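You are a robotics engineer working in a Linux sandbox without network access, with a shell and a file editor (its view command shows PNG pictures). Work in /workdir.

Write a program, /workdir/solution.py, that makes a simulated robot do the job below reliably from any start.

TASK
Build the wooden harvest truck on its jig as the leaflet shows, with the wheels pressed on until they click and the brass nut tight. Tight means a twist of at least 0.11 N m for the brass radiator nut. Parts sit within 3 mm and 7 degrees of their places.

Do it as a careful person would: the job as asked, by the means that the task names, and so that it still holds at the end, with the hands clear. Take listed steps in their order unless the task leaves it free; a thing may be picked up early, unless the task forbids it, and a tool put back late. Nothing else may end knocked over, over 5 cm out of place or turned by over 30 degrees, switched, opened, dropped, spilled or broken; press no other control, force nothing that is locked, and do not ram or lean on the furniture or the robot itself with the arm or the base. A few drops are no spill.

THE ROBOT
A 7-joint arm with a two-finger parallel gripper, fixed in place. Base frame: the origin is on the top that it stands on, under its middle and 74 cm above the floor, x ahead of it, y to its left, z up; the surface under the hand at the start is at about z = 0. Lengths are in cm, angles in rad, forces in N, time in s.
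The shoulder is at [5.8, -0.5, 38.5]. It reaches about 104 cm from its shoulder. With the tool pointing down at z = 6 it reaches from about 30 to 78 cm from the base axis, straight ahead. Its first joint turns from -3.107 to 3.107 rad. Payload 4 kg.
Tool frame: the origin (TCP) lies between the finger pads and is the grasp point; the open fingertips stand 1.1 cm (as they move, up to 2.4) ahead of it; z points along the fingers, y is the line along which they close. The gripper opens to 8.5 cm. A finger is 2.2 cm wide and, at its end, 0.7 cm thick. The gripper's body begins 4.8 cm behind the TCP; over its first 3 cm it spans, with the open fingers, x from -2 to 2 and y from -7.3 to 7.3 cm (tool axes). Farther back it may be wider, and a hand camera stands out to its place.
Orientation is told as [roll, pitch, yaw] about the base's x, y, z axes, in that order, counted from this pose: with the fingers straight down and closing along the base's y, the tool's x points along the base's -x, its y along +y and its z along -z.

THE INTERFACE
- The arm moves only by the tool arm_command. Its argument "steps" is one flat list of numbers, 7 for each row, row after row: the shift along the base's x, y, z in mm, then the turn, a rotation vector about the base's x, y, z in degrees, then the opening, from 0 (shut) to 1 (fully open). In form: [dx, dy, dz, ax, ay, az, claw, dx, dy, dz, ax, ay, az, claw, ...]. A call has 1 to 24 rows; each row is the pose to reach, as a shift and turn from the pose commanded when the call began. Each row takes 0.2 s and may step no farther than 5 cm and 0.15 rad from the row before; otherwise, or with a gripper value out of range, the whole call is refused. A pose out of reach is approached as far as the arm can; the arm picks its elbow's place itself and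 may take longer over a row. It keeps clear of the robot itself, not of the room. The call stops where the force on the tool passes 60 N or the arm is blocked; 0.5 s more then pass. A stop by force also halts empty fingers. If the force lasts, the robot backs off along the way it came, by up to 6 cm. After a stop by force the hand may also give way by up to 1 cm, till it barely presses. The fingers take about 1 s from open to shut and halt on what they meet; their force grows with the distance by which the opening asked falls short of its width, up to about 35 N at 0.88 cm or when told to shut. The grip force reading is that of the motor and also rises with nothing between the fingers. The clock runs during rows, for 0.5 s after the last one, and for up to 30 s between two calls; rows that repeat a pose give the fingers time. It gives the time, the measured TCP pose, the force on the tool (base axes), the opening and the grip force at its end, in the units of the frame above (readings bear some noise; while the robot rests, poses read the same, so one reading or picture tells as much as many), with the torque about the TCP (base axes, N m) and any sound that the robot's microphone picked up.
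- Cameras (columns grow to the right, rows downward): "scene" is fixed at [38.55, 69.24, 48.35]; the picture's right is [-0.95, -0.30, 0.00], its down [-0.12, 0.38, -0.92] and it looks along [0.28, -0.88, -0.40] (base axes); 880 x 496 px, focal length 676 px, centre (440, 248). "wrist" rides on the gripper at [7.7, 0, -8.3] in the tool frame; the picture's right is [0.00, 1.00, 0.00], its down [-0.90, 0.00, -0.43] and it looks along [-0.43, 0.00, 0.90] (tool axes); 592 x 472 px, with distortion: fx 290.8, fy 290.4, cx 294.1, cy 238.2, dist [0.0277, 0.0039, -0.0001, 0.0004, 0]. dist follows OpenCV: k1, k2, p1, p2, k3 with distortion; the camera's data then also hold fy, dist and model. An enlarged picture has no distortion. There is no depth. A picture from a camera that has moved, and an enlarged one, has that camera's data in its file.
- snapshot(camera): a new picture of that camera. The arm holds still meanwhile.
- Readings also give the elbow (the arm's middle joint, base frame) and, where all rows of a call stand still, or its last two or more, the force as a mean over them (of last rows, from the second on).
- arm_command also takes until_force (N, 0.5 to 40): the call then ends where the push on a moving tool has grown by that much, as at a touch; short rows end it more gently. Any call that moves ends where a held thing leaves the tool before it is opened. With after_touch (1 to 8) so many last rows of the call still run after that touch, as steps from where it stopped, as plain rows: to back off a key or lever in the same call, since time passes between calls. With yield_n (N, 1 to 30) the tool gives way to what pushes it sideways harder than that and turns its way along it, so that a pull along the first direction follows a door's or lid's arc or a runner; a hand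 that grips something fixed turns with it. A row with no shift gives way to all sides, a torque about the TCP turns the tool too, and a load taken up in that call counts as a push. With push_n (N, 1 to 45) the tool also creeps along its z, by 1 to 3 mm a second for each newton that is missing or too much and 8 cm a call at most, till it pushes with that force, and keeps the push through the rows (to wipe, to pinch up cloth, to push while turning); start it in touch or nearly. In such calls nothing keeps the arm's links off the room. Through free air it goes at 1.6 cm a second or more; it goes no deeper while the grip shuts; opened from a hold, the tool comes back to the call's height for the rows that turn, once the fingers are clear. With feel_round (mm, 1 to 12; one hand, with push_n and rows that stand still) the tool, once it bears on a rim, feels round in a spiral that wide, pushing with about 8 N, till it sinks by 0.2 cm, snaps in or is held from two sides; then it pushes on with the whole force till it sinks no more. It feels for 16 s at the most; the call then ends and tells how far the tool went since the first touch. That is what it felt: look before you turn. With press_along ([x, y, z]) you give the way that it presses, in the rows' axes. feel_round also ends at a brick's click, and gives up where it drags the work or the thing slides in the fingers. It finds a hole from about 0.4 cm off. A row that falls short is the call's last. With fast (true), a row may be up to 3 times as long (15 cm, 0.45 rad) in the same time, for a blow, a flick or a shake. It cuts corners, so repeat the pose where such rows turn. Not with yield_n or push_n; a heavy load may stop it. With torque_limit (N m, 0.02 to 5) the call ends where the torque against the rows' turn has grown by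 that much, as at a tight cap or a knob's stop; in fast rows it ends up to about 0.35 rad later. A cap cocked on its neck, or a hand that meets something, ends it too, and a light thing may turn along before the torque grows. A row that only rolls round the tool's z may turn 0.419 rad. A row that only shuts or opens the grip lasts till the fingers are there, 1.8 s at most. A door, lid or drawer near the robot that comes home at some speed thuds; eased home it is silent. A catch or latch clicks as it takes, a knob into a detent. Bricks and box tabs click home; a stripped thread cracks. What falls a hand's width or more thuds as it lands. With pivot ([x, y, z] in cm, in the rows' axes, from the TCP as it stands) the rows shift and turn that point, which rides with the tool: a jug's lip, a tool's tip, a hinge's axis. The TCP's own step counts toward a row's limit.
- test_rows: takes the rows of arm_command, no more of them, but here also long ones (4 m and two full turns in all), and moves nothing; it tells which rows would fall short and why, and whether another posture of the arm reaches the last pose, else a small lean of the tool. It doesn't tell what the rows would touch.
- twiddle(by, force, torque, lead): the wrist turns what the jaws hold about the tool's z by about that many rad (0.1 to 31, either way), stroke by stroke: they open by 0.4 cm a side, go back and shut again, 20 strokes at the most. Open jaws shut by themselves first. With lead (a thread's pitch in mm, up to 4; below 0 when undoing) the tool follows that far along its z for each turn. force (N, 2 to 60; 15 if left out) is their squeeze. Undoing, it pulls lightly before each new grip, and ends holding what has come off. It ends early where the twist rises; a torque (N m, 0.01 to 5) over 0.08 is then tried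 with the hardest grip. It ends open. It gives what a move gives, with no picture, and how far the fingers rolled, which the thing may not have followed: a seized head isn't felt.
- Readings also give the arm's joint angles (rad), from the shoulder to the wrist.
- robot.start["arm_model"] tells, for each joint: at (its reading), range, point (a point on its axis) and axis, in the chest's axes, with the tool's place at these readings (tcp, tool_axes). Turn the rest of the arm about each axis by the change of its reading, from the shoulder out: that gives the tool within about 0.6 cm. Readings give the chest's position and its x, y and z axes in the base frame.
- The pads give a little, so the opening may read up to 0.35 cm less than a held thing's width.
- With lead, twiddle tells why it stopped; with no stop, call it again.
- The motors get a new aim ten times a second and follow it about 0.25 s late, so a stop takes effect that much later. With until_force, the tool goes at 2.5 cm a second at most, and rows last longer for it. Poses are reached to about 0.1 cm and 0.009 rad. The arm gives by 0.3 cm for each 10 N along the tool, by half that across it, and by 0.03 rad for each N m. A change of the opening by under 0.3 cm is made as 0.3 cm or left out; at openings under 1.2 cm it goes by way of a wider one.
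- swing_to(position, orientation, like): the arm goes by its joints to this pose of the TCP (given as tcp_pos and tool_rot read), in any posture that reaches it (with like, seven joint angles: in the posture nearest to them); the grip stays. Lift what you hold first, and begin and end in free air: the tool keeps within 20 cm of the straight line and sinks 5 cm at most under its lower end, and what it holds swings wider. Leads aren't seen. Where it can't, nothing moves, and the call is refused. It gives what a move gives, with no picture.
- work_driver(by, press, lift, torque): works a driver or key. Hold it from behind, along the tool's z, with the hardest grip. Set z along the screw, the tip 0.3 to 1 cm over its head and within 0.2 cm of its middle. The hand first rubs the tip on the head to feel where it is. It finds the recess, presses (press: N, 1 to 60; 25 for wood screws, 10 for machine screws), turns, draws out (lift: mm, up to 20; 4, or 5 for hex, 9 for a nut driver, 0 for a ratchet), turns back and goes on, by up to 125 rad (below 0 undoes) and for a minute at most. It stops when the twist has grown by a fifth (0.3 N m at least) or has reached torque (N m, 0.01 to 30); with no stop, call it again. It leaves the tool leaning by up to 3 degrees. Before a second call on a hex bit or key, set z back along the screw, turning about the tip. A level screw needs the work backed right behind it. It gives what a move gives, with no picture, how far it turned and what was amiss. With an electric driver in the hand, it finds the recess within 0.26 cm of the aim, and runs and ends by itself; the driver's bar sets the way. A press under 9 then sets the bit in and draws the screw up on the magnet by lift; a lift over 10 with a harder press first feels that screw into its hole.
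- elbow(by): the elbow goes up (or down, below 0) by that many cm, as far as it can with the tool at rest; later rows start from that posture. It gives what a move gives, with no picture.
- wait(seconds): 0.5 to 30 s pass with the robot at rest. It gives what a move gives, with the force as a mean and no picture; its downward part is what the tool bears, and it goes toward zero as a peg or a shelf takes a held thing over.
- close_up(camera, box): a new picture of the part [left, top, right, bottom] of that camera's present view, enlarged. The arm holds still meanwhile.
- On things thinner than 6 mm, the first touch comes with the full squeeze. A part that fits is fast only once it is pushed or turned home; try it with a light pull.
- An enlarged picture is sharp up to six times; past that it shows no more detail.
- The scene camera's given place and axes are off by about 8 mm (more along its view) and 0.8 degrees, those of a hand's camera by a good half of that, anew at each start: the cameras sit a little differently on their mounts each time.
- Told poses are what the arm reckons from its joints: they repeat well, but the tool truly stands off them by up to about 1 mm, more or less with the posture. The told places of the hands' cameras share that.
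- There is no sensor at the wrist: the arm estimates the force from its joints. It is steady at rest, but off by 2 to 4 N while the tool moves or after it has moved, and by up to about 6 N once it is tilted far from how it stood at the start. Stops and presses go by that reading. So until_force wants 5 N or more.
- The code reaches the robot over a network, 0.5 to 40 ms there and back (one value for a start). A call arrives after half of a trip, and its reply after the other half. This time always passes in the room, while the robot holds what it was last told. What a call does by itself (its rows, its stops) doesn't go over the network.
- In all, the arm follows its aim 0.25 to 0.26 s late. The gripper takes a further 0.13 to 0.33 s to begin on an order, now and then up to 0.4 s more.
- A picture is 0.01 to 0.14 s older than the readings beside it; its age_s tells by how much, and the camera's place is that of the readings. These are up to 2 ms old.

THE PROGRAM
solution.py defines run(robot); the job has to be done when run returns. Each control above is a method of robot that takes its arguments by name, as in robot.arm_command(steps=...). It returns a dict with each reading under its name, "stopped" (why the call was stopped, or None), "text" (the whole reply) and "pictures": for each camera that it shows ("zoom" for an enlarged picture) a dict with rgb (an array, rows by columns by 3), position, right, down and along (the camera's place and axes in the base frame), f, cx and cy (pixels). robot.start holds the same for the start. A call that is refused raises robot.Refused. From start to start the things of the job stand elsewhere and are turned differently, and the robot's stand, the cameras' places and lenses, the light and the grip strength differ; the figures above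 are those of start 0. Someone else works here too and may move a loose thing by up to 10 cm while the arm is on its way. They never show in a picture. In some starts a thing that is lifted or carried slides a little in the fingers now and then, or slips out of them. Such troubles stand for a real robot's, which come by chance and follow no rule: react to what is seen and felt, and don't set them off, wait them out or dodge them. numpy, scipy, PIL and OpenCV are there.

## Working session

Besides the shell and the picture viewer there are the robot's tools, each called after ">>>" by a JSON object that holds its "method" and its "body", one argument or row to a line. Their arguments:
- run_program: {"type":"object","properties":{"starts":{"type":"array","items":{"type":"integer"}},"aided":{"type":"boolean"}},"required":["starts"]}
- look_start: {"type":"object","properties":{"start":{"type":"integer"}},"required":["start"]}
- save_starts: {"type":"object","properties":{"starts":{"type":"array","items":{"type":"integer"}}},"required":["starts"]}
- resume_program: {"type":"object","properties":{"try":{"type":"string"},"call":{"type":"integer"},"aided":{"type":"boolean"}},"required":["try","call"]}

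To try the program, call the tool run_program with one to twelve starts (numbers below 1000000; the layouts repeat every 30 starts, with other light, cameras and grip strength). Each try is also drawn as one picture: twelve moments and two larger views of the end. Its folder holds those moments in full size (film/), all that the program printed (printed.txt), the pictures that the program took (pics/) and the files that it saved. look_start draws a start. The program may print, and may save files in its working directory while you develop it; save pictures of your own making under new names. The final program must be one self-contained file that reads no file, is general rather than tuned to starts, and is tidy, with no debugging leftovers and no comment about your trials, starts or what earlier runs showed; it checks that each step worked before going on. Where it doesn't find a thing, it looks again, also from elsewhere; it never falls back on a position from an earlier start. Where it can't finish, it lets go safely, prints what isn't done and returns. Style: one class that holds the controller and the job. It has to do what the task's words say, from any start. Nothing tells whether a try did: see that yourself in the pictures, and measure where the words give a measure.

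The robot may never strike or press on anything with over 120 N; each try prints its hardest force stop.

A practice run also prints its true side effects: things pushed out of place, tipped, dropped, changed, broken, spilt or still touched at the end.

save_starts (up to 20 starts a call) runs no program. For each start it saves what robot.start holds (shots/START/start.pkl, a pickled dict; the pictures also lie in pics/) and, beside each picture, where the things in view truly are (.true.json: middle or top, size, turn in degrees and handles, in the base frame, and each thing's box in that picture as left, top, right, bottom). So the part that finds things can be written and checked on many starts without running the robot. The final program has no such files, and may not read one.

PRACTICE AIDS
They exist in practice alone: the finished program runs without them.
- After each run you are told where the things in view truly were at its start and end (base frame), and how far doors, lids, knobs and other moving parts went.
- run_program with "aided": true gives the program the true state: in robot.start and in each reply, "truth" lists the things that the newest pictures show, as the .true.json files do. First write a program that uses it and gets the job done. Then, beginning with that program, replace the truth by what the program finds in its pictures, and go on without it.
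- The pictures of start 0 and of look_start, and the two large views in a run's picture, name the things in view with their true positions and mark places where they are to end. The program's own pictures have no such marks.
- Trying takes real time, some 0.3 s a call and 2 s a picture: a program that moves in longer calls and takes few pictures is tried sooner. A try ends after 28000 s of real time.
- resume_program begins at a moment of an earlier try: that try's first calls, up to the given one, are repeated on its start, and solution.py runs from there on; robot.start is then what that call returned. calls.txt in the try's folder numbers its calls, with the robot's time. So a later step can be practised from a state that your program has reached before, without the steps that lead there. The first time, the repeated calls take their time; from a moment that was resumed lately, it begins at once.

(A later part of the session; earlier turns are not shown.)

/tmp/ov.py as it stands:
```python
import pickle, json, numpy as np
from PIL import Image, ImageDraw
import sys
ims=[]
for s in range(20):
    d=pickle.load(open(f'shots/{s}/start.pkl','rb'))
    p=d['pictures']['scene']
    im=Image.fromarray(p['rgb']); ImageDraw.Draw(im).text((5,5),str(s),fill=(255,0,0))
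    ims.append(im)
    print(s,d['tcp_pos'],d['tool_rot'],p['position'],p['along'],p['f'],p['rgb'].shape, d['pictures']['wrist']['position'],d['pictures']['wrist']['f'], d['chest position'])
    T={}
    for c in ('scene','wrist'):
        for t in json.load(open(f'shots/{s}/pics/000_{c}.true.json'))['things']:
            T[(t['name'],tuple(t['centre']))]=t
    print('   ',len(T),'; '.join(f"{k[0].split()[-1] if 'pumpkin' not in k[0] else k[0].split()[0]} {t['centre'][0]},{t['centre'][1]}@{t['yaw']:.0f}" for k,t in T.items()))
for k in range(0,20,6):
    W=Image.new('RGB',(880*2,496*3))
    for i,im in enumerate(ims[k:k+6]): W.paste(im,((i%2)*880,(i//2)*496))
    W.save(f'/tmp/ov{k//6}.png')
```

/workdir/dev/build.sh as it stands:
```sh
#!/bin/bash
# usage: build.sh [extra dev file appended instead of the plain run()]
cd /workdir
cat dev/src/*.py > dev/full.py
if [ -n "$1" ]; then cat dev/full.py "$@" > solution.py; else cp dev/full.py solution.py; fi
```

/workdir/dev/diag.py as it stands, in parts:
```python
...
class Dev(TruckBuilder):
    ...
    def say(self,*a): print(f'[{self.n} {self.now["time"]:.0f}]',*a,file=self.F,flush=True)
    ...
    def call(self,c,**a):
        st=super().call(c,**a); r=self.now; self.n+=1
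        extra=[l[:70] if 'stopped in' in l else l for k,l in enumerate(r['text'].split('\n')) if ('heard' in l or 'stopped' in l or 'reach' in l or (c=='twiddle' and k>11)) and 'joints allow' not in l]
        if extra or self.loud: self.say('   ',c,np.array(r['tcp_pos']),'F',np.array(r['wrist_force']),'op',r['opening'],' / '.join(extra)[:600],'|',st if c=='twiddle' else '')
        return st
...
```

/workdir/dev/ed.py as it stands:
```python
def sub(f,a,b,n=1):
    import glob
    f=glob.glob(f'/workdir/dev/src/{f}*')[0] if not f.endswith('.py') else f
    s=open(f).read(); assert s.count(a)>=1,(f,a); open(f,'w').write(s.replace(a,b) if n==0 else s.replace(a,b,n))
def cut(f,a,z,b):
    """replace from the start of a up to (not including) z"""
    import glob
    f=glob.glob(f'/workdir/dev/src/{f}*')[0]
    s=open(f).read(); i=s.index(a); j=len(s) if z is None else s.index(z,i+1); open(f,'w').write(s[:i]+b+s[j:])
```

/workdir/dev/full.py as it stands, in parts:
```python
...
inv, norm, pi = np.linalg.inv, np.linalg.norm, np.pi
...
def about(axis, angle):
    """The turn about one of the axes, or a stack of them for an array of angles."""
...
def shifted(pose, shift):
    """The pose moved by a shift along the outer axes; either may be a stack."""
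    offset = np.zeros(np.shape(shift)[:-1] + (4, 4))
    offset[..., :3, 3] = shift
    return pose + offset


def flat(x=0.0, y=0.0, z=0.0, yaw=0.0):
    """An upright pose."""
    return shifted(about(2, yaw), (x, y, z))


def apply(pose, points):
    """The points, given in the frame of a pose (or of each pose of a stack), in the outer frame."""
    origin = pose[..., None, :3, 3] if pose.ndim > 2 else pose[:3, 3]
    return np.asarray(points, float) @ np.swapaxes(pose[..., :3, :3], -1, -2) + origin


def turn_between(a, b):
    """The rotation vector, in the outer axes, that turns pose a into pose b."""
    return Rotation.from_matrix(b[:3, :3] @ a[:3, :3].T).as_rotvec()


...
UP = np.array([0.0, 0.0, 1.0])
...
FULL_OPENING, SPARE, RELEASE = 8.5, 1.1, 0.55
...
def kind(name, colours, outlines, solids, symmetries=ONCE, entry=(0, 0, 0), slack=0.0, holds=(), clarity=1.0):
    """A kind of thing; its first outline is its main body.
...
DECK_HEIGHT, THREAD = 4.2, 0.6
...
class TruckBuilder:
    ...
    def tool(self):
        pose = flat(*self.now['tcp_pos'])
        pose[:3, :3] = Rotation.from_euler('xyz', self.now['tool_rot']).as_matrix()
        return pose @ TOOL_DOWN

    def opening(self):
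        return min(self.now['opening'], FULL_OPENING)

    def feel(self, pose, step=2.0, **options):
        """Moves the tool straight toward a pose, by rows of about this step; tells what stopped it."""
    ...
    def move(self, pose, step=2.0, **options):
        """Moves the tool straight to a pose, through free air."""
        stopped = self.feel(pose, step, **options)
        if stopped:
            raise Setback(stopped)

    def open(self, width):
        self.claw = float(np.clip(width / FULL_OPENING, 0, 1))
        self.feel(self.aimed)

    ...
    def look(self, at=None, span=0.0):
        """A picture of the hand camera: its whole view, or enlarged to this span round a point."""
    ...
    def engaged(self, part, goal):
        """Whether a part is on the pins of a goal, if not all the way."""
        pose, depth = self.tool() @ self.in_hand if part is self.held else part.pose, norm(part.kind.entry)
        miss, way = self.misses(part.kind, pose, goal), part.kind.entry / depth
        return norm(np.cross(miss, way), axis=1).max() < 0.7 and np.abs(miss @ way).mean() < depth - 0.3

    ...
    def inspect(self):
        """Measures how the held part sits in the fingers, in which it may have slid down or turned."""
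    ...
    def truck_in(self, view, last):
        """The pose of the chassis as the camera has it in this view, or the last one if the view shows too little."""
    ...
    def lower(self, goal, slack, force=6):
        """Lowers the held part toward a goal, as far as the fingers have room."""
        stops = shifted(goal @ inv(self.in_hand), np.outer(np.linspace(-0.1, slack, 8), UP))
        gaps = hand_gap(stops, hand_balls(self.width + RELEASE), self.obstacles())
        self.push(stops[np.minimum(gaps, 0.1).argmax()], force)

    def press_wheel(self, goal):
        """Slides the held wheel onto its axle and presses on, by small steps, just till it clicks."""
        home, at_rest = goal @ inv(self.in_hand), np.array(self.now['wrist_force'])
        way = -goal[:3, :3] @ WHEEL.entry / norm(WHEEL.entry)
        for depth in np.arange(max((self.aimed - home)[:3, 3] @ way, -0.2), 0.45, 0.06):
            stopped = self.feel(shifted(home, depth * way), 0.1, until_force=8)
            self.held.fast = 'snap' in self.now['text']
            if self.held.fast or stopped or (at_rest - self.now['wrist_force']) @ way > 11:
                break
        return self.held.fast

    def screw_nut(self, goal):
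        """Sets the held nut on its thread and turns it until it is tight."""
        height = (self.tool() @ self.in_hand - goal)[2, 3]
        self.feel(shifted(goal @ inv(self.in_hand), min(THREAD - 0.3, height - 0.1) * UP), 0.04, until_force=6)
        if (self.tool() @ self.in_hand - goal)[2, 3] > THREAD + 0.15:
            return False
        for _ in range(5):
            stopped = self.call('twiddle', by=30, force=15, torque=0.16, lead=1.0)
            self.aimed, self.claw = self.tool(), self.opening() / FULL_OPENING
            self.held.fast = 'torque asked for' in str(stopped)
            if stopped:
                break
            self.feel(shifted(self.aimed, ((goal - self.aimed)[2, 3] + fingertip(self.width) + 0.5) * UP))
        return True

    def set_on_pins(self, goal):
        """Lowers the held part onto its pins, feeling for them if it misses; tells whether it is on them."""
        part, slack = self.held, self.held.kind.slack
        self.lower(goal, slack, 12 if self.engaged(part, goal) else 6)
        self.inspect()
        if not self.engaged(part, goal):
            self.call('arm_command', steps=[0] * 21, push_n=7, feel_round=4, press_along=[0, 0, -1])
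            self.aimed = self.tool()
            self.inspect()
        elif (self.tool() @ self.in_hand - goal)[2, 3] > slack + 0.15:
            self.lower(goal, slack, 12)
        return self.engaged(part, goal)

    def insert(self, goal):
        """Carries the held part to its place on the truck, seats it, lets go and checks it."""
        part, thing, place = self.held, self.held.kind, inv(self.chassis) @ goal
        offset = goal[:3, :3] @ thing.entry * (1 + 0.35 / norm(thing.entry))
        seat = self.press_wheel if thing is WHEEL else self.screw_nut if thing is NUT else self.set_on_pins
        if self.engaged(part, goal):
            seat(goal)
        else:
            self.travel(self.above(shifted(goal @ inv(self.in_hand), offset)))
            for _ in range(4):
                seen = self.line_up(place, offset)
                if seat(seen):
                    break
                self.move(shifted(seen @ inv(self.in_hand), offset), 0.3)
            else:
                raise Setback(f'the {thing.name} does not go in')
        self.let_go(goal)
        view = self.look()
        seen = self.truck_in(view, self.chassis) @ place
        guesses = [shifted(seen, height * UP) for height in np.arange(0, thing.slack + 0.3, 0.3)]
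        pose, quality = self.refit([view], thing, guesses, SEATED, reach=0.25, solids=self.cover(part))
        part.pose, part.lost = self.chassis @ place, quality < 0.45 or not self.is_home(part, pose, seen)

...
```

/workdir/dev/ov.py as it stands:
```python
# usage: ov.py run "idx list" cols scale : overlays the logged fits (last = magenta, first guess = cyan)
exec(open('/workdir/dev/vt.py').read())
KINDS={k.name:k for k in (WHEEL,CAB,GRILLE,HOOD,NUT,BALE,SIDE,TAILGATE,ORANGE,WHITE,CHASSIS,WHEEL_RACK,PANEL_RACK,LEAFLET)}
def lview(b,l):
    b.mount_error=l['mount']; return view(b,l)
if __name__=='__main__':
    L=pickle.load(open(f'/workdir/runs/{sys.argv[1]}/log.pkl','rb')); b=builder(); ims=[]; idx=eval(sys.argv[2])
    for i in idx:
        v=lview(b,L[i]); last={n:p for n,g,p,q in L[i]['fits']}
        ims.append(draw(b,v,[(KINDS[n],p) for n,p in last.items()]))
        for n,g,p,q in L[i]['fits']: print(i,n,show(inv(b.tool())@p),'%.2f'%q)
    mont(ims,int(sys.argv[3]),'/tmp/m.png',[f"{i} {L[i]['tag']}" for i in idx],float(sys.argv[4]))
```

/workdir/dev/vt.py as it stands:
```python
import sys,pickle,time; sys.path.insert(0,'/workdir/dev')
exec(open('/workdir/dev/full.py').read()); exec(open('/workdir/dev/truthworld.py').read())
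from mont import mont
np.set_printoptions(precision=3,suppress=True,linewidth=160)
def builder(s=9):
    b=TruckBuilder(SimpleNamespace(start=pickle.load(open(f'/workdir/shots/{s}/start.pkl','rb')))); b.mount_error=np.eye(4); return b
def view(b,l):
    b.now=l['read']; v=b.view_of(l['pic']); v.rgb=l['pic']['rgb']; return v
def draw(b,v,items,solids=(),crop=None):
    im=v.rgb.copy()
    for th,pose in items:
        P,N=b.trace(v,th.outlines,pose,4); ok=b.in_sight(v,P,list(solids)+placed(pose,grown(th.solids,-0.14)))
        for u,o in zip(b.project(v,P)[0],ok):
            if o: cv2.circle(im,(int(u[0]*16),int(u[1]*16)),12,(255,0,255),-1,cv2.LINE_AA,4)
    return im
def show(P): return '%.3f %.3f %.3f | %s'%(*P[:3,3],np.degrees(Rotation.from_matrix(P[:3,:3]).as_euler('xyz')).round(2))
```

```bash
cd /workdir; sed -n '/===== side/,/===== tailgate/p' runs/032_start38/diag.txt | grep -v "chassis\|study" | sed 's/  */ /g; s/array(//g; s/the force on the tool changed.*//' | cut -c1-130 | head -64
```

```text
[373 911] ===== side
[373 911] grasp side cost 2.1 w 0.7 tilt 24 from +z0 to FIT
[377 926] fit 114 side [0.06 0.58 0.02] [-0.1 -0. -0.1] q 1.00
[379 929] fit 115 side [ 0.03 -0.03 0.01] [-0.1 -0. 0.2] q 0.94
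[384 935] inspect 116 side [ 0.01 -0.01 -0.01] [-0.3 0.1 -0.2] 
[384 935] insert side up +z0 tilt 24
[387 940] inspect 117 side [ 0. -0. 0.] [ 0. -0.2 0.1] 
[390 945] inspect 119 side [-0. 0. 0.] [0.1 0.2 0.2] 
[392 946] set_on_pins home [30.61 58.29 4.22]
[393 949] arm_command [30.6 57.58 8.57] F [0.9 0.9 0.8] op 0.68 | 
[394 949] inspect 121 side [-0. -0. 0.] [ 0. -0.1 0. ] 
[397 953] fit 122 side [-0.17 -0.01 0.27] [-0.1 -0. -0.4] q 0.75
[397 953] MISS side [0.05 0.05 0.02] True
[397 953] ===== side
[397 953] grasp side cost 4.3 w 0.7 tilt 48 from +z0 to +x0
[401 964] fit 123 side [0.06 0.55 0.06] [-0. 0. -0.] q 0.97
[403 967] fit 124 side [0.04 0.01 0.03] [-0. 0. -0.1] q 0.94
[408 973] inspect 125 side [-0.04 -0.01 -0.04] [-0.3 -0.2 -0.2] 
[408 973] put_down side up +x0 tilt 42
[412 984] inspect 126 side [ 0.01 -0. 0. ] [0.1 0.2 0.1] 
[416 999] grasp side cost 6.0 w 0.7 tilt 66 from +x0 to FIT
[420 1011] fit 127 side [ 0. 0.53 -0.03] [-0.1 -0. 0.1] q 0.86
[422 1014] fit 128 side [ 0.01 0.02 -0.01] [-0.3 -0. 0.1] q 0.90
[427 1019] inspect 129 side [ 0.02 -0.01 -0.01] [-0.2 -0.2 -0. ] 
[427 1019] insert side up +z0 tilt 24
[431 1041] inspect 130 side [-0.47 -0.04 0.19] [0.4 3.7 0.5] 
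[434 1051] inspect 132 side [-0.17 -0.01 -0.33] [ 0.1 -0.3 0.2] 
[437 1052] inspect 134 side [0. 0. 0.] [0. 0. 0.] UNSEEN
[437 1052] SETBACK in insert the part in the hand could not be lined up at [35.51, 56.9, 8.96] op 0.73
[437 1052] recover side
[439 1058] put_down side up -x0 tilt 63
[443 1079] inspect 135 side [-0.93 0. 0.48] [-0.2 -0.4 0.1] 
[445 1087] arm_command [37.23 17.44 7.57] F [2.8 1.3 2.1] op 0.68 stopped in row 4: 
[447 1091] grasp side cost 7.5 w 0.7 tilt 66 from -x0 to FIT
[451 1094] fit 136 side [0.11 0.62 0.22] [-0.3 -0. -0.2] q 0.87
[453 1097] fit 137 side [-0. 0.02 -0.03] [ 0.1 0. -0.2] q 0.93
[458 1103] inspect 138 side [ 0.02 -0.01 -0.01] [ 0. -0. 0.] 
[458 1103] insert side up +z0 tilt 24
[459 1115] swing_to [41.18 31.83 10.82] F [ 0. -0.7 0.8] op 0.0 stopped: the held thing left the tool; the commanded pose is now t
[459 1115] SETBACK in insert the held thing left the tool; the commanded pose is now the measured one at [41.18, 31.83, 10.82] op 
[459 1115] recover side
[474 1144] posed 142 4 views side spot [42.27 32.44 6. ] ('at', [47.95, 32.55, 0.46]), 'on truck', [-19.14, -15.12, -3.74]), '-y4'
[474 1144] TRUTH slatted truck side [47.7, 33.1, 0.4] yaw -151.0 tilt 90 [0.0, 0.7]
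[474 1144] TRUTH slatted truck side [30.6, 58.3, 5.1] yaw 90.0 tilt 0 [3.1, 7.0]
[474 1144] grasp side cost 8.7 w 2.8 tilt 45 from -y4 to +x0
[479 1169] fit 143 side [ 0.38 -0.2 0.4 ] [-0. 0. -0.] q 1.08
[481 1172] fit 144 side [-0.03 -0.01 0. ] [-0. -0. 0.] q 1.06
[486 1178] inspect 145 side [-0. 0. 0.04] [-0. 0.3 -0.1] 
[486 1178] put_down side up +x0 tilt 45
[490 1193] inspect 146 side [-0.01 -0. 0.01] [ 0. -0.2 -0.1] 
[494 1200] grasp side cost 7.2 w 0.7 tilt 66 from +x0 to FIT
[501 1216] fit 147 side [ 0.17 -0.46 0.36] [ 3.1 -0. -1.7] q 0.91
[503 1219] fit 148 side [ 0.01 -0. -0.01] [ 0. -0. -0.1] q 0.89
[508 1225] inspect 149 side [ 0.02 -0.01 -0. ] [0.1 0.1 0.1] 
[508 1225] insert side up +z0 tilt 24
[515 1246] inspect 150 side [-0.01 -0. -0. ] [-0.2 0.1 -0.1] 
[518 1254] inspect 152 side [-0. -0.04 0.01] [-0. -0.2 -0.6] 
[520 1256] set_on_pins home [35.51 58.17 4.22]
[521 1258] arm_command [35.47 57.46 8.58] F [ 0.6 -1. 1.3] op 0.68 | 
[522 1258] inspect 154 side [0. 0. 0.] [0. 0. 0.] UNSEEN
[525 1262] fit 155 side [-0.02 0.01 -0.03] [ 0.3 -1.4 0.4] q 0.72
[525 1262] MISS side [0.07 0.05 0.43] False
[539 1297] posed 159 4 views side spot [35.51 58.19 5.6 ] ('at', [35.54, 58.2 , 5.64]), 'on truck', [ 6.41, -2.48, 1.44]), '+z0') 
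[539 1297] TRUTH slatted truck side [35.6, 58.2, 5.1] yaw -91.0 tilt 0 [3.1, 7.0]
```

```bash
cd /workdir; python3 dev/ov.py 032_start32 "[79,80,82,83,84,85]" 3 0.7 >/dev/null; grep -h -A1 "set_on_pins" runs/03[12]_start*/diag.txt | grep "stopped" | sed 's/  */ /g' | cut -c1-100
```

```text
[201 339] arm_command [ 46.02 -27.96 9.77] F [-0.8 -0.5 4. ] op 5.79 stopped in row 18: the force on
[414 867] arm_command [56.6 32.53 9.02] F [-0.2 0.5 1.7] op 0.68 stopped in row 9: the force on the 
[249 403] arm_command [ 60.12 -12.04 10.85] F [-1.3 -1.1 2.9] op 4.8 stopped in row 17: the force on
[235 361] arm_command [51.3 34.25 10.99] F [-1.7 0.7 1.6] op 4.79 stopped in row 19: the force on th
[293 530] arm_command [ 62.03 -11.91 11.36] F [-0.7 1.8 0.3] op 4.8 stopped in row 9: the force on t
[363 763] arm_command [32.07 63.25 9.19] F [-1.7 1.6 1.8] op 0.69 stopped in row 9: the force on the
[559 1341] arm_command [33.2 62.66 8.78] F [0.9 1.4 1.1] op 5.61 stopped in row 10: the force on the
[238 386] arm_command [45.06 5.74 8.25] F [ 2.4 -0.3 2. ] op 0.82 stopped in row 16: the force on th
[233 369] arm_command [55.28 33.01 10.78] F [-1.2 0.8 -0.1] op 4.81 stopped in row 17: the force on 
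[382 749] arm_command [37. 33.19 8.94] F [-0.2 0.5 1.1] op 0.69 stopped in row 9: the force on the t
[174 276] arm_command [48.79 -7.04 9.76] F [-1.7 -2.2 1.4] op 5.8 stopped in row 18: the force on th
[225 348] arm_command [55.69 -7.11 11.12] F [-3.8 0. -3.3] op 4.8 stopped in row 17: the force on th
```

View /tmp/m.png

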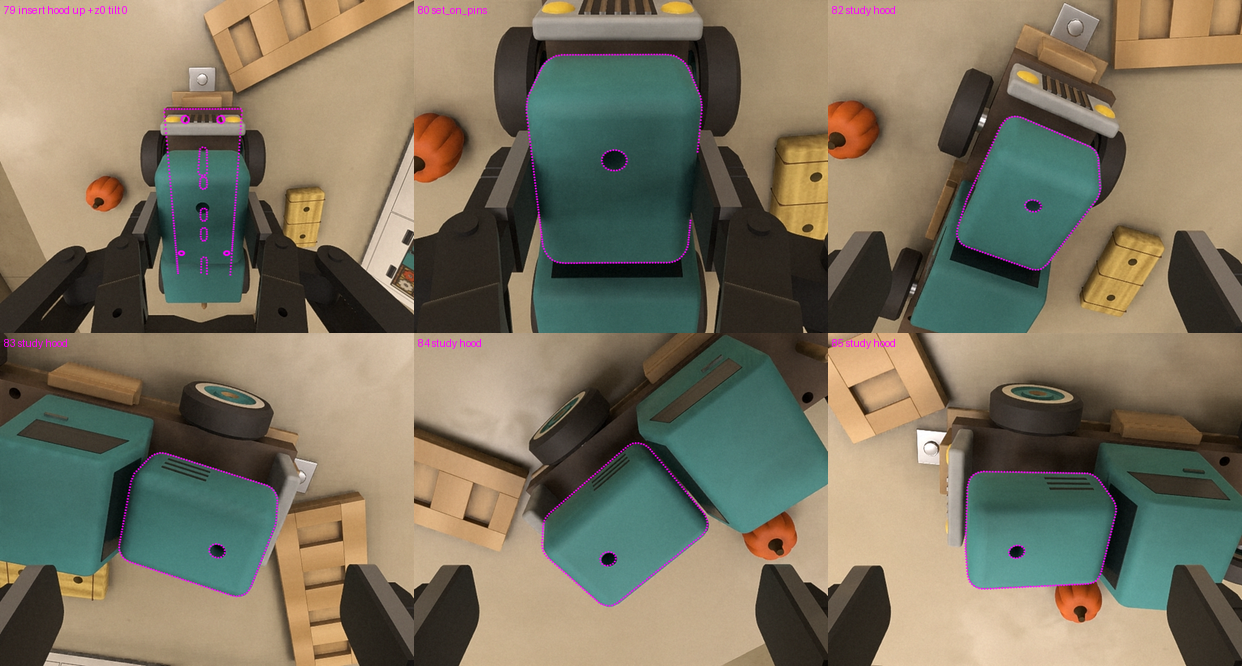

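```bash
cd /workdir; cat dev/resume.py; sed -n '246,253p' runs/032_start32/calls.txt | cut -c1-140; sed -n '222,229p' runs/032_start44/calls.txt | cut -c1-140
```

```text
# dev: continue a logged run from the moment that robot.start belongs to (log named in /workdir/dev/resume.txt)
KINDS={k.name:k for k in (WHEEL,CAB,GRILLE,HOOD,NUT,BALE,SIDE,TAILGATE,ORANGE,WHITE,CHASSIS,WHEEL_RACK,PANEL_RACK,LEAFLET)}
def resumed(robot):
    name,*opts=open('/workdir/dev/resume.txt').read().split('\n')
    name,call=name.split()
    L=pickle.load(open(f'/workdir/runs/{name}/log.pkl','rb')); t=robot.start['time']
    l=[e for e in L if e['n']<=int(call)][-1]
    first=pickle.load(open('/workdir/shots/0/start.pkl','rb'))
    import json,glob
    lens=json.load(open(sorted(glob.glob(f'/workdir/runs/{name}/pics/*wrist.json'))[0])) if False else None
    robot.start.setdefault('pictures',{}); robot.start['pictures'].setdefault('wrist',first['pictures']['wrist']); robot.start['pictures'].setdefault('scene',first['pictures']['scene'])
    b=Dev(robot); b.mount_error=l['mount']; b.chassis=l['chassis']; b.screens=l['screens']; b.n=l['n']
    b.parts=[Part(kind=KINDS[n],pose=p,place=pl,lost=lo) for n,p,pl,lo in l['state']]
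    c=[p for p in b.parts if p.kind.name==l['held'] and p.place is None]
    b.claw=b.opening()/FULL_OPENING
    if c: b.held=c[l.get('held_k') or 0]; b.in_hand=b.gripped=l['in_hand']; b.width=l.get('width') or round(b.opening(),2); b.leant=b.lean(); b.claw=0.0
    return b,opts
def run(robot):
    d,opts=resumed(robot); t=time.time(); d.take_stock=lambda: None
    global STEPS
    STEPS=[(k,pl) for k,pl in STEPS if not any(p.kind is k and p.place is not None and norm((p.place-pl)[:3,3])<1 for p in d.parts)]
    env={**globals(),'d':d}
    try: exec('\n'.join(opts) if ''.join(opts).strip() else 'd.build()',env)
    finally:
        pickle.dump(d.log,open('log.pkl','wb')); d.say('END real %.0f s'%(time.time()-t))
246 397.6 s close_up
247 397.7 s close_up
248 398.4 s arm_command
249 402.6 s arm_command
250 402.6 s close_up
251 403.9 s arm_command
252 405.9 s arm_command
253 407.0 s arm_command
222 343.2 s close_up
223 343.2 s close_up
224 344.0 s arm_command
225 348.1 s arm_command
226 348.1 s close_up
227 349.9 s arm_command
228 351.9 s arm_command
229 353.0 s arm_command
```

```bash
cd /workdir; cat > dev/resume.txt <<'E'
032_start32 248
home=d.aimed; C=d.chassis; goal=C@flat(-7.1); d.say('hood vs goal',apply(inv(goal)@d.tool()@d.in_hand,(0,0,0)), np.degrees(turn_between(goal,d.tool()@d.in_hand))@C[:3,:3])
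for off in ((0,0),(0.1,0),(-0.1,0),(0,0.1),(0,-0.1),(0.2,0),(0,0)):
    p=shifted(home,C[:3,:3]@(*off,0)); d.move(p,0.3)
    st=d.feel(shifted(p,-2.2*UP),0.1,until_force=6); d.call('wait',seconds=0.5)
    d.say('off',off,'stopped' if st else 'free','hood at',apply(inv(goal)@d.tool()@d.in_hand,(0,0,0)),'F',np.array(d.now['wrist_force'])@C[:3,:3])
    if st and off==(0,0): d.look(apply(C,(-10.4,0,3.2)),4)
    d.move(shifted(d.aimed,(p-d.aimed)[2,3]*UP),0.3)
E
dev/build.sh dev/diag.py dev/resume.py
```

```text
(no output)
```

>>> {"method": "resume_program", "body": {
  "try": "032_start32",
  "call": 248,
  "aided": true
}}

```text
start 32: the program ran to its end; ended at 445 s after 30 calls; force stops 0; side effects: ht hood is still touched; picture: runs/033_start32/film.png
truly, at the start (base frame, cm): teal truck hood middle [95.1, -18.7, 1.7], turned -28.0 degrees; teal truck cab middle [78.8, -4.6, 3.3], turned 154.0 degrees; slatted truck side middle [24.8, -19.4, 2.7], turned -153.0 degrees; slatted truck side middle [26.5, -22.8, 2.7], turned -153.0 degrees; cream truck tailgate middle [23.1, -16.0, 2.6], turned -63.0 degrees; silver truck grille middle [21.4, -12.6, 2.9], turned -63.0 degrees; little hay bale middle [51.4, -23.7, 0.8], turned -175.0 degrees; orange wooden pumpkin middle [55.6, -1.4, 2.0], turned -61.0 degrees; white wooden pumpkin middle [17.9, -3.2, 2.0], turned 72.0 degrees; wooden truck wheel middle [69.5, -15.6, 3.3], turned -153.0 degrees; wooden truck wheel middle [71.3, -19.2, 3.3], turned -153.0 degrees; wooden truck wheel middle [73.1, -22.7, 3.3], turned -153.0 degrees; wooden truck wheel middle [74.9, -26.3, 3.3], turned -153.0 degrees; brass radiator nut middle [85.4, 3.3, 0.9], turned 47.0 degrees; rail holder middle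 [24.0, -17.7, 0.9], turned -153.0 degrees; truck leaflet middle [63.1, -42.5, 13.3], turned -178.0 degrees
truly, at the end (base frame, cm): teal truck hood middle [60.3, -12.0, 10.5], turned 180.0 degrees; teal truck cab middle [54.0, -12.0, 7.5], turned -180.0 degrees; slatted truck side middle [24.8, -19.4, 2.7], turned -153.0 degrees; slatted truck side middle [26.5, -22.8, 2.7], turned -153.0 degrees; cream truck tailgate middle [23.1, -16.0, 2.6], turned -63.0 degrees; silver truck grille middle [64.0, -12.0, 5.3], turned 180.0 degrees; little hay bale middle [51.4, -23.7, 0.8], turned -175.0 degrees; orange wooden pumpkin middle [55.6, -1.4, 2.0], turned -61.0 degrees; white wooden pumpkin middle [17.9, -3.2, 2.0], turned 72.0 degrees; wooden truck wheel middle [60.4, -16.1, 3.5], turned -180.0 degrees; wooden truck wheel middle [46.2, -16.1, 3.5], turned -180.0 degrees; wooden truck wheel middle [60.4, -7.9, 3.5], turned -180.0 degrees; wooden truck wheel middle [46.2, -7.9, 3.5], turned 0.0 degrees; brass radiator nut middle [85.4, 3.3, 0.9], turned 47.0 degrees; wooden truck chassis middle [53.1, -12.0, 5.6], turned -180.0 degrees; wheel holder middle [72.3, -20.9, 0.7], turned -153.0 degrees
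```

```bash
cd /workdir; grep "off \|hood vs" runs/033_start32/diag.txt | sed 's/  */ /g'
```

```text
[247 398] hood vs goal [-0.08 -0.02 4.58] [-0.14 0.06 -0.01]
[250 404] off (0, 0) stopped hood at [-0.06 -0.05 3.3 ] F [1.99 1.31 4.3 ]
[255 412] off (0.1, 0) free hood at [ 0.01 -0.03 2.41] F [0.79 1.51 2. ]
[259 418] off (-0.1, 0) stopped hood at [-0.1 -0.01 4.14] F [0.6 0.6 2.9]
[263 425] off (0, 0.1) stopped hood at [-0.06 0.07 3.31] F [0.99 1.41 3.7 ]
[267 432] off (0, -0.1) stopped hood at [-0.06 -0.1 3.28] F [ 1.4 -0.49 2.9 ]
[271 439] off (0.2, 0) stopped hood at [ 0.12 -0.07 3.31] F [0.19 1.2 1.9 ]
[275 444] off (0, 0) stopped hood at [-0.01 0. 4.1 ] F [0.79 1.41 0.7 ]
```

```bash
cd /workdir; cat > dev/resume.txt <<'E'
032_start32 248
home=d.aimed; C=d.chassis; goal=C@flat(-7.1)
at=lambda: apply(inv(goal)@d.tool()@d.in_hand,(0,0,0))
for off,r in (((0,0),2),((0.2,0),2),((0,0.1),4),((0,-0.1),3),((0.2,0.05),4)):
    p=shifted(home,C[:3,:3]@(*off,0)); d.move(p,0.3)
    st=d.feel(shifted(p,-2.2*UP),0.1,until_force=6); a=at(); t=d.now['time']
    if st: s2=d.call('arm_command', steps=[0] * 21, push_n=7, feel_round=r, press_along=[0, 0, -1]); d.aimed=d.tool()
    d.say('off',off,r,'stopped' if st else 'free',a,'->',at(),'F',np.array(d.now['wrist_force'])@C[:3,:3],'%.0fs'%(d.now['time']-t), st and [l for l in d.now['text'].split('\n') if 'fe' in l.lower() and 'cm' in l][-1:])
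    d.feel(shifted(d.aimed,(p-d.aimed)[2,3]*UP),0.2,until_force=6); d.inspect(); d.truck_in(d.look(),d.chassis)
E
echo ok
```

```text
ok
```

>>> {"method": "resume_program", "body": {
  "try": "032_start32",
  "call": 248,
  "aided": true
}}

```text
start 32: the program ran to its end; ended at 468 s after 29 calls; force stops 0; side effects: ht hood is still touched; picture: runs/034_start32/film.png
truly, at the start (base frame, cm): teal truck hood middle [95.1, -18.7, 1.7], turned -28.0 degrees; teal truck cab middle [78.8, -4.6, 3.3], turned 154.0 degrees; slatted truck side middle [24.8, -19.4, 2.7], turned -153.0 degrees; slatted truck side middle [26.5, -22.8, 2.7], turned -153.0 degrees; cream truck tailgate middle [23.1, -16.0, 2.6], turned -63.0 degrees; silver truck grille middle [21.4, -12.6, 2.9], turned -63.0 degrees; little hay bale middle [51.4, -23.7, 0.8], turned -175.0 degrees; orange wooden pumpkin middle [55.6, -1.4, 2.0], turned -61.0 degrees; white wooden pumpkin middle [17.9, -3.2, 2.0], turned 72.0 degrees; wooden truck wheel middle [69.5, -15.6, 3.3], turned -153.0 degrees; wooden truck wheel middle [71.3, -19.2, 3.3], turned -153.0 degrees; wooden truck wheel middle [73.1, -22.7, 3.3], turned -153.0 degrees; wooden truck wheel middle [74.9, -26.3, 3.3], turned -153.0 degrees; brass radiator nut middle [85.4, 3.3, 0.9], turned 47.0 degrees; rail holder middle [24.0, -17.7, 0.9], turned -153.0 degrees; truck leaflet middle [63.1, -42.5, 13.3], turned -178.0 degrees
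truly, at the end (base frame, cm): teal truck hood middle [60.1, -12.1, 10.5], turned 179.0 degrees; teal truck cab middle [54.0, -12.0, 7.5], turned 179.0 degrees; slatted truck side middle [24.8, -19.4, 2.7], turned -153.0 degrees; slatted truck side middle [26.5, -22.8, 2.7], turned -153.0 degrees; cream truck tailgate middle [23.1, -16.0, 2.6], turned -63.0 degrees; silver truck grille middle [64.0, -12.2, 5.3], turned 179.0 degrees; little hay bale middle [51.4, -23.7, 0.8], turned -175.0 degrees; orange wooden pumpkin middle [55.6, -1.4, 2.0], turned -61.0 degrees; white wooden pumpkin middle [17.9, -3.2, 2.0], turned 72.0 degrees; wooden truck wheel middle [60.3, -16.2, 3.5], turned 179.0 degrees; wooden truck wheel middle [46.1, -16.1, 3.5], turned 179.0 degrees; wooden truck wheel middle [60.4, -8.0, 3.5], turned 179.0 degrees; wooden truck wheel middle [46.2, -7.8, 3.5], turned -1.0 degrees; brass radiator nut middle [85.4, 3.3, 0.9], turned 47.0 degrees; wooden truck chassis middle [53.1, -12.0, 5.6], turned 179.0 degrees; wheel holder middle [72.3, -20.9, 0.7], turned -153.0 degrees
```

```bash
cd /workdir; grep "off \|inspect\|fit " runs/034_start32/diag.txt | sed 's/  */ /g' | cut -c1-300
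```

```text
[250 411] off (0, 0) 2 stopped [-0.06 -0.06 3.3 ] -> [ 0.06 -0.12 0.02] F [0.9 0.01 3.8 ] 8s []
[252 416] inspect 0 hood [ 0. -0. -0.] [ 0.1 -0.1 -0. ] 
[253 416] fit 1 chassis [ 0.01 -0.05 0.07] [-0. -0.1 0.6] q 0.79
[256 428] off (0.2, 0) 2 stopped [ 0.09 -0.02 3.27] -> [ 0.01 -0.19 -0.01] F [1.09 0.91 3.2 ] 6s []
[258 433] inspect 2 hood [ 0. 0. -0.01] [-0. -0. -0.1] 
[259 433] fit 3 chassis [ 0.01 -0.04 0.07] [-0.1 -0.1 0.6] q 0.80
[262 442] off (0, 0.1) 4 stopped [-0.14 0.11 4.2 ] -> [ 0.08 -0.25 3.3 ] F [0.3 0.3 3.8] 7s []
[264 444] inspect 4 hood [-0. 0. 0.] [-0.1 0. 0.1] 
[265 444] fit 5 chassis [0. 0.02 0.08] [-0. -0.2 0.6] q 0.78
[268 457] off (0, -0.1) 3 stopped [-0.02 -0.14 4.09] -> [0.13 0.11 3.27] F [ 0.51 -1.4 2.4 ] 10s []
[270 459] inspect 6 hood [ 0. -0. -0.01] [-0. 0.1 -0. ] 
[271 459] fit 7 chassis [0.01 0.03 0.07] [-0. -0.1 -1.3] q 0.84
[273 465] off (0.2, 0.05) 4 free [0.1 0. 2.39] -> [0.1 0. 2.39] F [ 0.41 -1.4 2.7 ] 0s None
[275 468] inspect 8 hood [-0. -0. 0.] [ 0.1 0. -0. ] 
[276 468] fit 9 chassis [-0.01 -0. 0.08] [-0. -0.2 -0.6] q 0.80
```

```bash
cd /workdir; cat > /tmp/e.py <<'E'
import sys; sys.path.insert(0,'/workdir/dev')
from ed import *
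cut('60',"    def set_on_pins(","    def insert(",'''    def feel_round(self, radius):
        """Lets the held part feel for a hole, in a spiral of this many mm."""
        self.call('arm_command', steps=[0] * 21, push_n=7, feel_round=radius, press_along=[0, 0, -1])
        self.aimed = self.tool()
        self.inspect()

    def set_on_pins(self, goal):
        """Lowers the held part onto its pins, feeling round where it catches; tells whether it is on them."""
        part, slack = self.held, self.held.kind.slack
        if not self.engaged(part, goal):
            self.lower(goal, slack)
            self.inspect()
        elif self.height_over(goal) <= slack + 0.15:
            self.lower(goal, slack, 12)
        if self.engaged(part, goal) and self.height_over(goal) > slack + 0.15:
            self.lower(goal, slack, 12)
        if not self.engaged(part, goal):
            self.feel_round(4)
        if self.engaged(part, goal) and self.height_over(goal) > slack + 0.15:
            self.feel_round(2)
        return self.engaged(part, goal)

''')
cut('60',"    def set_on_pins(","    def insert(",'''    def set_on_pins(self, goal):
        """Lowers the held part onto its pins, feeling round where it catches; tells whether it is on them."""
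        part, slack = self.held, self.held.kind.slack

        def caught():
            return self.engaged(part, goal) and self.height_over(goal) > slack + 0.15

        self.lower(goal, slack, 12 if self.engaged(part, goal) else 6)
        self.inspect()
        if caught():
            self.lower(goal, slack, 12)
        if not self.engaged(part, goal):
            self.feel_round(4)
        if caught():
            self.feel_round(2)
        return self.engaged(part, goal)

''')
sub('60',"""    def press_wheel(""","""    def height_over(self, goal):
        return (self.tool() @ self.in_hand - goal)[2, 3]

    def press_wheel(""")
sub('60',"""        height = (self.tool() @ self.in_hand - goal)[2, 3]
        self.feel(shifted(goal @ inv(self.in_hand), min(THREAD - 0.3, height - 0.1) * UP), 0.04, until_force=6)
        if (self.tool() @ self.in_hand - goal)[2, 3] > THREAD + 0.15:""","""        height = min(THREAD - 0.3, self.height_over(goal) - 0.1)
        self.feel(shifted(goal @ inv(self.in_hand), height * UP), 0.04, until_force=6)
        if self.height_over(goal) > THREAD + 0.15:""")
E
python3 /tmp/e.py; dev/build.sh dev/diag.py
sed -n '/screw_nut/,/===== bale/p' runs/032_start33/diag.txt | sed 's/  */ /g' | cut -c1-420; grep -l crack runs/03[12]*/diag.txt; grep -ho "heard[^/|]*" runs/03[12]*/diag.txt | sort | uniq -c; grep -c "torque asked" runs/03[12]*/diag.txt | cut -d: -f2 | xargs; awk 'length>120' dev/full.py | wc -l; python3 -m black --version; python3 -m pyflakes --version
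```

```text
[263 404] screw_nut home [51.99 34.94 7.71]
[264 409] arm_command [52.03 34.92 10.75] F [-2.6 -0.2 5.2] op 2.07 | 
[265 474] twiddle [51.84 34.9 10.49] F [-0.8 -0.4 1.2] op 3.2 fingers rolled: 17.977 / strokes: 6 | None
[266 475] arm_command [51.84 34.91 10.69] F [0.5 0.6 0. ] op 3.2 | 
[267 548] twiddle [51.9 34.87 10.6 ] F [ 0.1 0.5 -0.4] op 3.16 fingers rolled: 15.882 / strokes: 6 | None
[268 549] arm_command [51.89 34.87 10.6 ] F [ 0. 0.5 -0.4] op 3.16 | 
[269 587] twiddle [51.9 34.82 10.48] F [-0.9 -0.2 1.2] op 3.2 fingers rolled: 4.189 / strokes: 4 / stopped: the twist at the wrist rose to the torque asked for | the twist at the wrist rose to the torque asked for
[272 590] fit 88 chassis [ 0.06 -0.02 0.03] [ 0. -0. -0.6] q 0.73
[272 590] fit 88 nut [-0.03 0. -0.01] [ 0. -0.4 0. ] q 0.79
[272 590] MISS nut [0.03 0.02 0.01] True
[272 590] ===== bale
     88 heard: snap 
1 1 1 1 1 1 1 1 1 1 1 1 1 1 1 1 1 1 1 1 1 1
52
python3.13: No module named black
python3.13: No module named pyflakes
```

```bash
cd /workdir; for r in runs/03[12]_start*; do grep -o "fingers rolled: [0-9.]*" $r/diag.txt | awk '{s+=$3} END {printf "%.1f ", s}'; done; echo; cat > dev/resume.txt <<'E'
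032_start33 269
d.held=None; d.aimed=d.tool(); d.open(0); d.call('wait',seconds=1); t0=d.now['torque'][2]; a0=d.tool()
for k in range(14):
    d.feel(d.aimed@about(2,0.02)); d.call('wait',seconds=0.5)
    d.say('turned %.3f torque %.3f'%(-turn_between(a0,d.tool())[2],d.now['torque'][2]-t0), 'CRACK' if 'crack' in d.now['text'] else '')
    if abs(d.now['torque'][2]-t0)>0.24: break
d.open(3.2); d.feel(shifted(d.aimed,6*UP))
E
dev/build.sh dev/diag.py dev/resume.py
```

```text
37.7 37.6 37.2 37.7 37.6 37.4 37.6 37.6 37.4 37.5 37.9 38.0 37.4 37.7 37.9 37.6 37.2 38.0 37.4 37.4 37.2 37.4 
```

>>> {"method": "resume_program", "body": {
  "try": "032_start33",
  "call": 269,
  "aided": true
}}

```text
start 33: the program ran to its end; ended at 615 s after 32 calls; force stops 0; side effects: none; picture: runs/035_start33/film.png
truly, at the start (base frame, cm): teal truck hood middle [52.4, 58.8, 1.7], turned 30.0 degrees; teal truck cab middle [74.4, 47.1, 3.3], turned -123.0 degrees; slatted truck side middle [36.8, 4.1, 2.7], turned -107.0 degrees; slatted truck side middle [40.4, 3.0, 2.7], turned -107.0 degrees; cream truck tailgate middle [33.2, 5.2, 2.6], turned -17.0 degrees; silver truck grille middle [29.5, 6.4, 2.9], turned -17.0 degrees; little hay bale middle [38.5, 34.7, 0.8], turned 142.0 degrees; orange wooden pumpkin middle [22.4, 22.5, 2.0], turned 75.0 degrees; white wooden pumpkin middle [18.0, -2.5, 2.0], turned -5.0 degrees; wooden truck wheel middle [52.0, 45.5, 3.3], turned -108.0 degrees; wooden truck wheel middle [55.8, 44.2, 3.3], turned -108.0 degrees; wooden truck wheel middle [59.6, 43.0, 3.3], turned -108.0 degrees; wooden truck wheel middle [63.4, 41.8, 3.3], turned -108.0 degrees; brass radiator nut middle [31.1, 26.3, 0.9], turned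 113.0 degrees
truly, at the end (base frame, cm): teal truck hood middle [51.1, 34.1, 5.9], turned -136.0 degrees; teal truck cab middle [46.7, 29.7, 7.5], turned -136.0 degrees; slatted truck side middle [36.8, 4.1, 2.7], turned -107.0 degrees; slatted truck side middle [40.4, 3.0, 2.7], turned -107.0 degrees; cream truck tailgate middle [33.2, 5.2, 2.6], turned -17.0 degrees; silver truck grille middle [53.9, 36.6, 5.3], turned -136.0 degrees; little hay bale middle [38.5, 34.7, 0.8], turned 142.0 degrees; orange wooden pumpkin middle [22.4, 22.5, 2.0], turned 75.0 degrees; white wooden pumpkin middle [18.0, -2.5, 2.0], turned -5.0 degrees; wooden truck wheel middle [54.1, 31.2, 3.5], turned -136.0 degrees; wooden truck wheel middle [43.9, 21.3, 3.5], turned -136.0 degrees; wooden truck wheel middle [48.4, 37.1, 3.5], turned 44.0 degrees; wooden truck wheel middle [38.2, 27.3, 3.5], turned -136.0 degrees; brass radiator nut middle [52.0, 34.9, 8.4], turned -134.0 degrees; wooden truck chassis middle [46.0, 29.1, 5.6], turned -136.0 degrees; wheel holder middle [57.8, 43.7, 0.7], turned -108.0 degrees
```

```bash
cd /workdir; grep "turned" runs/035_start33/diag.txt; awk 'length>120 {print FILENAME":"FNR": "length}' dev/src/*.py | wc -l
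```

```text
[266 591] turned 0.013 torque 0.170 
[268 593] turned 0.036 torque 0.120 
[270 594] turned 0.052 torque 0.160 
[272 596] turned 0.075 torque 0.140 
[274 598] turned 0.096 torque 0.150 
[276 600] turned 0.111 torque 0.130 
[278 601] turned 0.136 torque 0.140 
[280 603] turned 0.151 torque 0.130 
[282 605] turned 0.177 torque 0.170 
[284 606] turned 0.193 torque 0.230 
[286 608] turned 0.218 torque 0.140 
[288 610] turned 0.231 torque 0.170 
[290 611] turned 0.259 torque 0.120 
[292 613] turned 0.273 torque 0.200 
52
```

```bash
cd /workdir; cat > dev/resume.txt <<'E'
032_start33 269
d.held=None; d.aimed=d.tool()
def tq(n=6):
    v=[]
    for _ in range(n): d.call('wait',seconds=0.5); v.append(d.now['torque'][2])
    return np.mean(v),np.std(v)
def yaw():
    T=d.robot.snapshot(camera='wrist')['truth']; g=lambda n:[t['yaw'] for t in T if n in t['name']][0]
    return g('nut')-g('hood')
d.say('Q open',np.round(tq(),3),yaw())
d.feel(d.aimed@about(2,0.05)); d.say('Q open turned +',np.round(tq(),3)); d.feel(d.aimed@about(2,-0.05)); d.say('Q open turned -',np.round(tq(),3))
d.open(0); a0=d.tool(); d.say('Q shut',np.round(tq(),3),yaw(),d.now['grip_force'])
for s in [-0.02]*3+[-0.06]*4+[-0.15]*3+[0.15]*2+[0.06]*9+[0.15]*2:
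    d.feel(d.aimed@about(2,s)); d.say('Q hand %.1f'%np.degrees(turn_between(a0,d.tool())[2]),np.round(tq(4),3),'nut',yaw())
d.open(3.2); d.feel(shifted(d.aimed,6*UP))
E
echo
```

```text
(no output)
```

>>> {"method": "resume_program", "body": {
  "try": "032_start33",
  "call": 269,
  "aided": true
}}

```text
start 33: the program ran to its end; ended at 725 s after 169 calls; force stops 0; side effects: none; picture: runs/036_start33/film.png
truly, at the start (base frame, cm): teal truck hood middle [52.4, 58.8, 1.7], turned 30.0 degrees; teal truck cab middle [74.4, 47.1, 3.3], turned -123.0 degrees; slatted truck side middle [36.8, 4.1, 2.7], turned -107.0 degrees; slatted truck side middle [40.4, 3.0, 2.7], turned -107.0 degrees; cream truck tailgate middle [33.2, 5.2, 2.6], turned -17.0 degrees; silver truck grille middle [29.5, 6.4, 2.9], turned -17.0 degrees; little hay bale middle [38.5, 34.7, 0.8], turned 142.0 degrees; orange wooden pumpkin middle [22.4, 22.5, 2.0], turned 75.0 degrees; white wooden pumpkin middle [18.0, -2.5, 2.0], turned -5.0 degrees; wooden truck wheel middle [52.0, 45.5, 3.3], turned -108.0 degrees; wooden truck wheel middle [55.8, 44.2, 3.3], turned -108.0 degrees; wooden truck wheel middle [59.6, 43.0, 3.3], turned -108.0 degrees; wooden truck wheel middle [63.4, 41.8, 3.3], turned -108.0 degrees; brass radiator nut middle [31.1, 26.3, 0.9], turned 113.0 degrees
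truly, at the end (base frame, cm): teal truck hood middle [51.1, 34.1, 5.9], turned -136.0 degrees; teal truck cab middle [46.7, 29.7, 7.5], turned -136.0 degrees; slatted truck side middle [40.4, 3.0, 2.7], turned -107.0 degrees; cream truck tailgate middle [33.2, 5.2, 2.6], turned -17.0 degrees; silver truck grille middle [53.8, 36.7, 5.3], turned -135.0 degrees; little hay bale middle [38.5, 34.7, 0.8], turned 142.0 degrees; orange wooden pumpkin middle [22.4, 22.5, 2.0], turned 75.0 degrees; white wooden pumpkin middle [18.0, -2.5, 2.0], turned -5.0 degrees; wooden truck wheel middle [54.1, 31.2, 3.5], turned -136.0 degrees; wooden truck wheel middle [44.0, 21.3, 3.5], turned -136.0 degrees; wooden truck wheel middle [48.4, 37.1, 3.5], turned 44.0 degrees; wooden truck wheel middle [38.2, 27.2, 3.5], turned -136.0 degrees; brass radiator nut middle [52.0, 34.9, 8.5], turned -132.0 degrees; wooden truck chassis middle [46.0, 29.1, 5.6], turned -136.0 degrees; wheel holder middle [57.8, 43.7, 0.7], turned -108.0 degrees; truck leaflet middle [74.3, 16.5, 13.3], turned -150.0 degrees
```

```bash
cd /workdir; grep " Q " runs/036_start33/diag.txt | cut -d']' -f2-
```

```text
 Q open [0.01 0.01] 4.0
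 Q open turned + [-0.01  0.01]
 Q open turned - [-0.01  0.02]
 Q shut [0.04 0.01] 4.0 26.1
 Q hand 1.0 [-0.07  0.05] nut 4.0
 Q hand 2.1 [-0.04  0.02] nut 5.0
 Q hand 3.2 [-0.03  0.04] nut 4.0
 Q hand 6.9 [-0.04  0.03] nut 5.0
 Q hand 10.1 [-0.09  0.01] nut 8.0
 Q hand 13.6 [-0.07  0.03] nut 11.0
 Q hand 17.1 [-0.07  0.02] nut 15.0
 Q hand 25.8 [0.06 0.01] nut 23.0
 Q hand 34.3 [-0.02  0.  ] nut 32.0
 Q hand 43.1 [-0.02  0.  ] nut 41.0
 Q hand 34.5 [-0.1  0. ] nut 32.0
 Q hand 25.9 [0.01 0.01] nut 23.0
 Q hand 22.7 [0.06 0.01] nut 20.0
 Q hand 19.2 [-0.07  0.03] nut 17.0
 Q hand 15.8 [0.06 0.01] nut 13.0
 Q hand 12.4 [0.02 0.02] nut 10.0
 Q hand 9.1 [0.01 0.04] nut 9.0
 Q hand 5.6 [0.09 0.01] nut 7.0
 Q hand 2.3 [0.14 0.04] nut 5.0
 Q hand -1.0 [0.16 0.05] nut 4.0
 Q hand -4.7 [0.08 0.04] nut 3.0
 Q hand -13.4 [0.04 0.03] nut 4.0
 Q hand -22.1 [0.09 0.03] nut 4.0
```

```bash
cd /workdir; cat > dev/resume.txt <<'E'
032_start33 269
d.held=None; d.aimed=d.tool(); home=d.tool()
def yaw():
    T=d.robot.snapshot(camera='wrist')['truth']; g=lambda n:[t['yaw'] for t in T if n in t['name']][0]
    return g('nut')-g('hood')
def tw(by,tq):
    st=d.call('twiddle',by=by,force=15,torque=tq,lead=1.0 if by>0 else -1.0); d.aimed=d.tool(); d.claw=d.opening()/FULL_OPENING
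    d.say('Q by',by,'asked',tq,'nut',yaw(),'z',d.now['tcp_pos'][2],'|',[l for l in d.now['text'].split('\n') if 'roll' in l or 'heard' in l or 'twist' in l],)
    d.open(3.2); d.feel(shifted(d.aimed,(home-d.aimed)[:3,3]))
d.say('Q start',yaw())
for tq in (0.07,0.09,0.11,0.13,0.16):
    tw(-0.8,1); tw(3,tq)
for tq in (0.16,0.2,0.25,0.3,0.5): tw(3,tq)
d.open(3.2); d.feel(shifted(d.aimed,6*UP))
E
echo
```

```text
(no output)
```

>>> {"method": "resume_program", "body": {
  "try": "032_start33",
  "call": 269,
  "aided": true
}}

```text
start 33: the program ran to its end; ended at 782 s after 63 calls; force stops 0; side effects: none; picture: runs/037_start33/film.png
truly, at the start (base frame, cm): teal truck hood middle [52.4, 58.8, 1.7], turned 30.0 degrees; teal truck cab middle [74.4, 47.1, 3.3], turned -123.0 degrees; slatted truck side middle [36.8, 4.1, 2.7], turned -107.0 degrees; slatted truck side middle [40.4, 3.0, 2.7], turned -107.0 degrees; cream truck tailgate middle [33.2, 5.2, 2.6], turned -17.0 degrees; silver truck grille middle [29.5, 6.4, 2.9], turned -17.0 degrees; little hay bale middle [38.5, 34.7, 0.8], turned 142.0 degrees; orange wooden pumpkin middle [22.4, 22.5, 2.0], turned 75.0 degrees; white wooden pumpkin middle [18.0, -2.5, 2.0], turned -5.0 degrees; wooden truck wheel middle [52.0, 45.5, 3.3], turned -108.0 degrees; wooden truck wheel middle [55.8, 44.2, 3.3], turned -108.0 degrees; wooden truck wheel middle [59.6, 43.0, 3.3], turned -108.0 degrees; wooden truck wheel middle [63.4, 41.8, 3.3], turned -108.0 degrees; brass radiator nut middle [31.1, 26.3, 0.9], turned 113.0 degrees
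truly, at the end (base frame, cm): teal truck hood middle [51.1, 34.0, 5.9], turned -136.0 degrees; teal truck cab middle [46.7, 29.7, 7.5], turned -136.0 degrees; slatted truck side middle [36.8, 4.1, 2.7], turned -107.0 degrees; slatted truck side middle [40.4, 3.0, 2.7], turned -107.0 degrees; cream truck tailgate middle [33.2, 5.2, 2.6], turned -17.0 degrees; silver truck grille middle [53.9, 36.6, 5.3], turned -136.0 degrees; little hay bale middle [38.5, 34.7, 0.8], turned 142.0 degrees; orange wooden pumpkin middle [22.4, 22.5, 2.0], turned 75.0 degrees; white wooden pumpkin middle [18.0, -2.5, 2.0], turned -5.0 degrees; wooden truck wheel middle [54.1, 31.2, 3.5], turned -136.0 degrees; wooden truck wheel middle [43.9, 21.3, 3.5], turned -136.0 degrees; wooden truck wheel middle [48.4, 37.1, 3.5], turned 44.0 degrees; wooden truck wheel middle [38.2, 27.3, 3.5], turned -136.0 degrees; brass radiator nut middle [52.0, 34.8, 8.4], turned -134.0 degrees; wooden truck chassis middle [46.0, 29.1, 5.6], turned -136.0 degrees; wheel holder middle [57.8, 43.7, 0.7], turned -108.0 degrees
```

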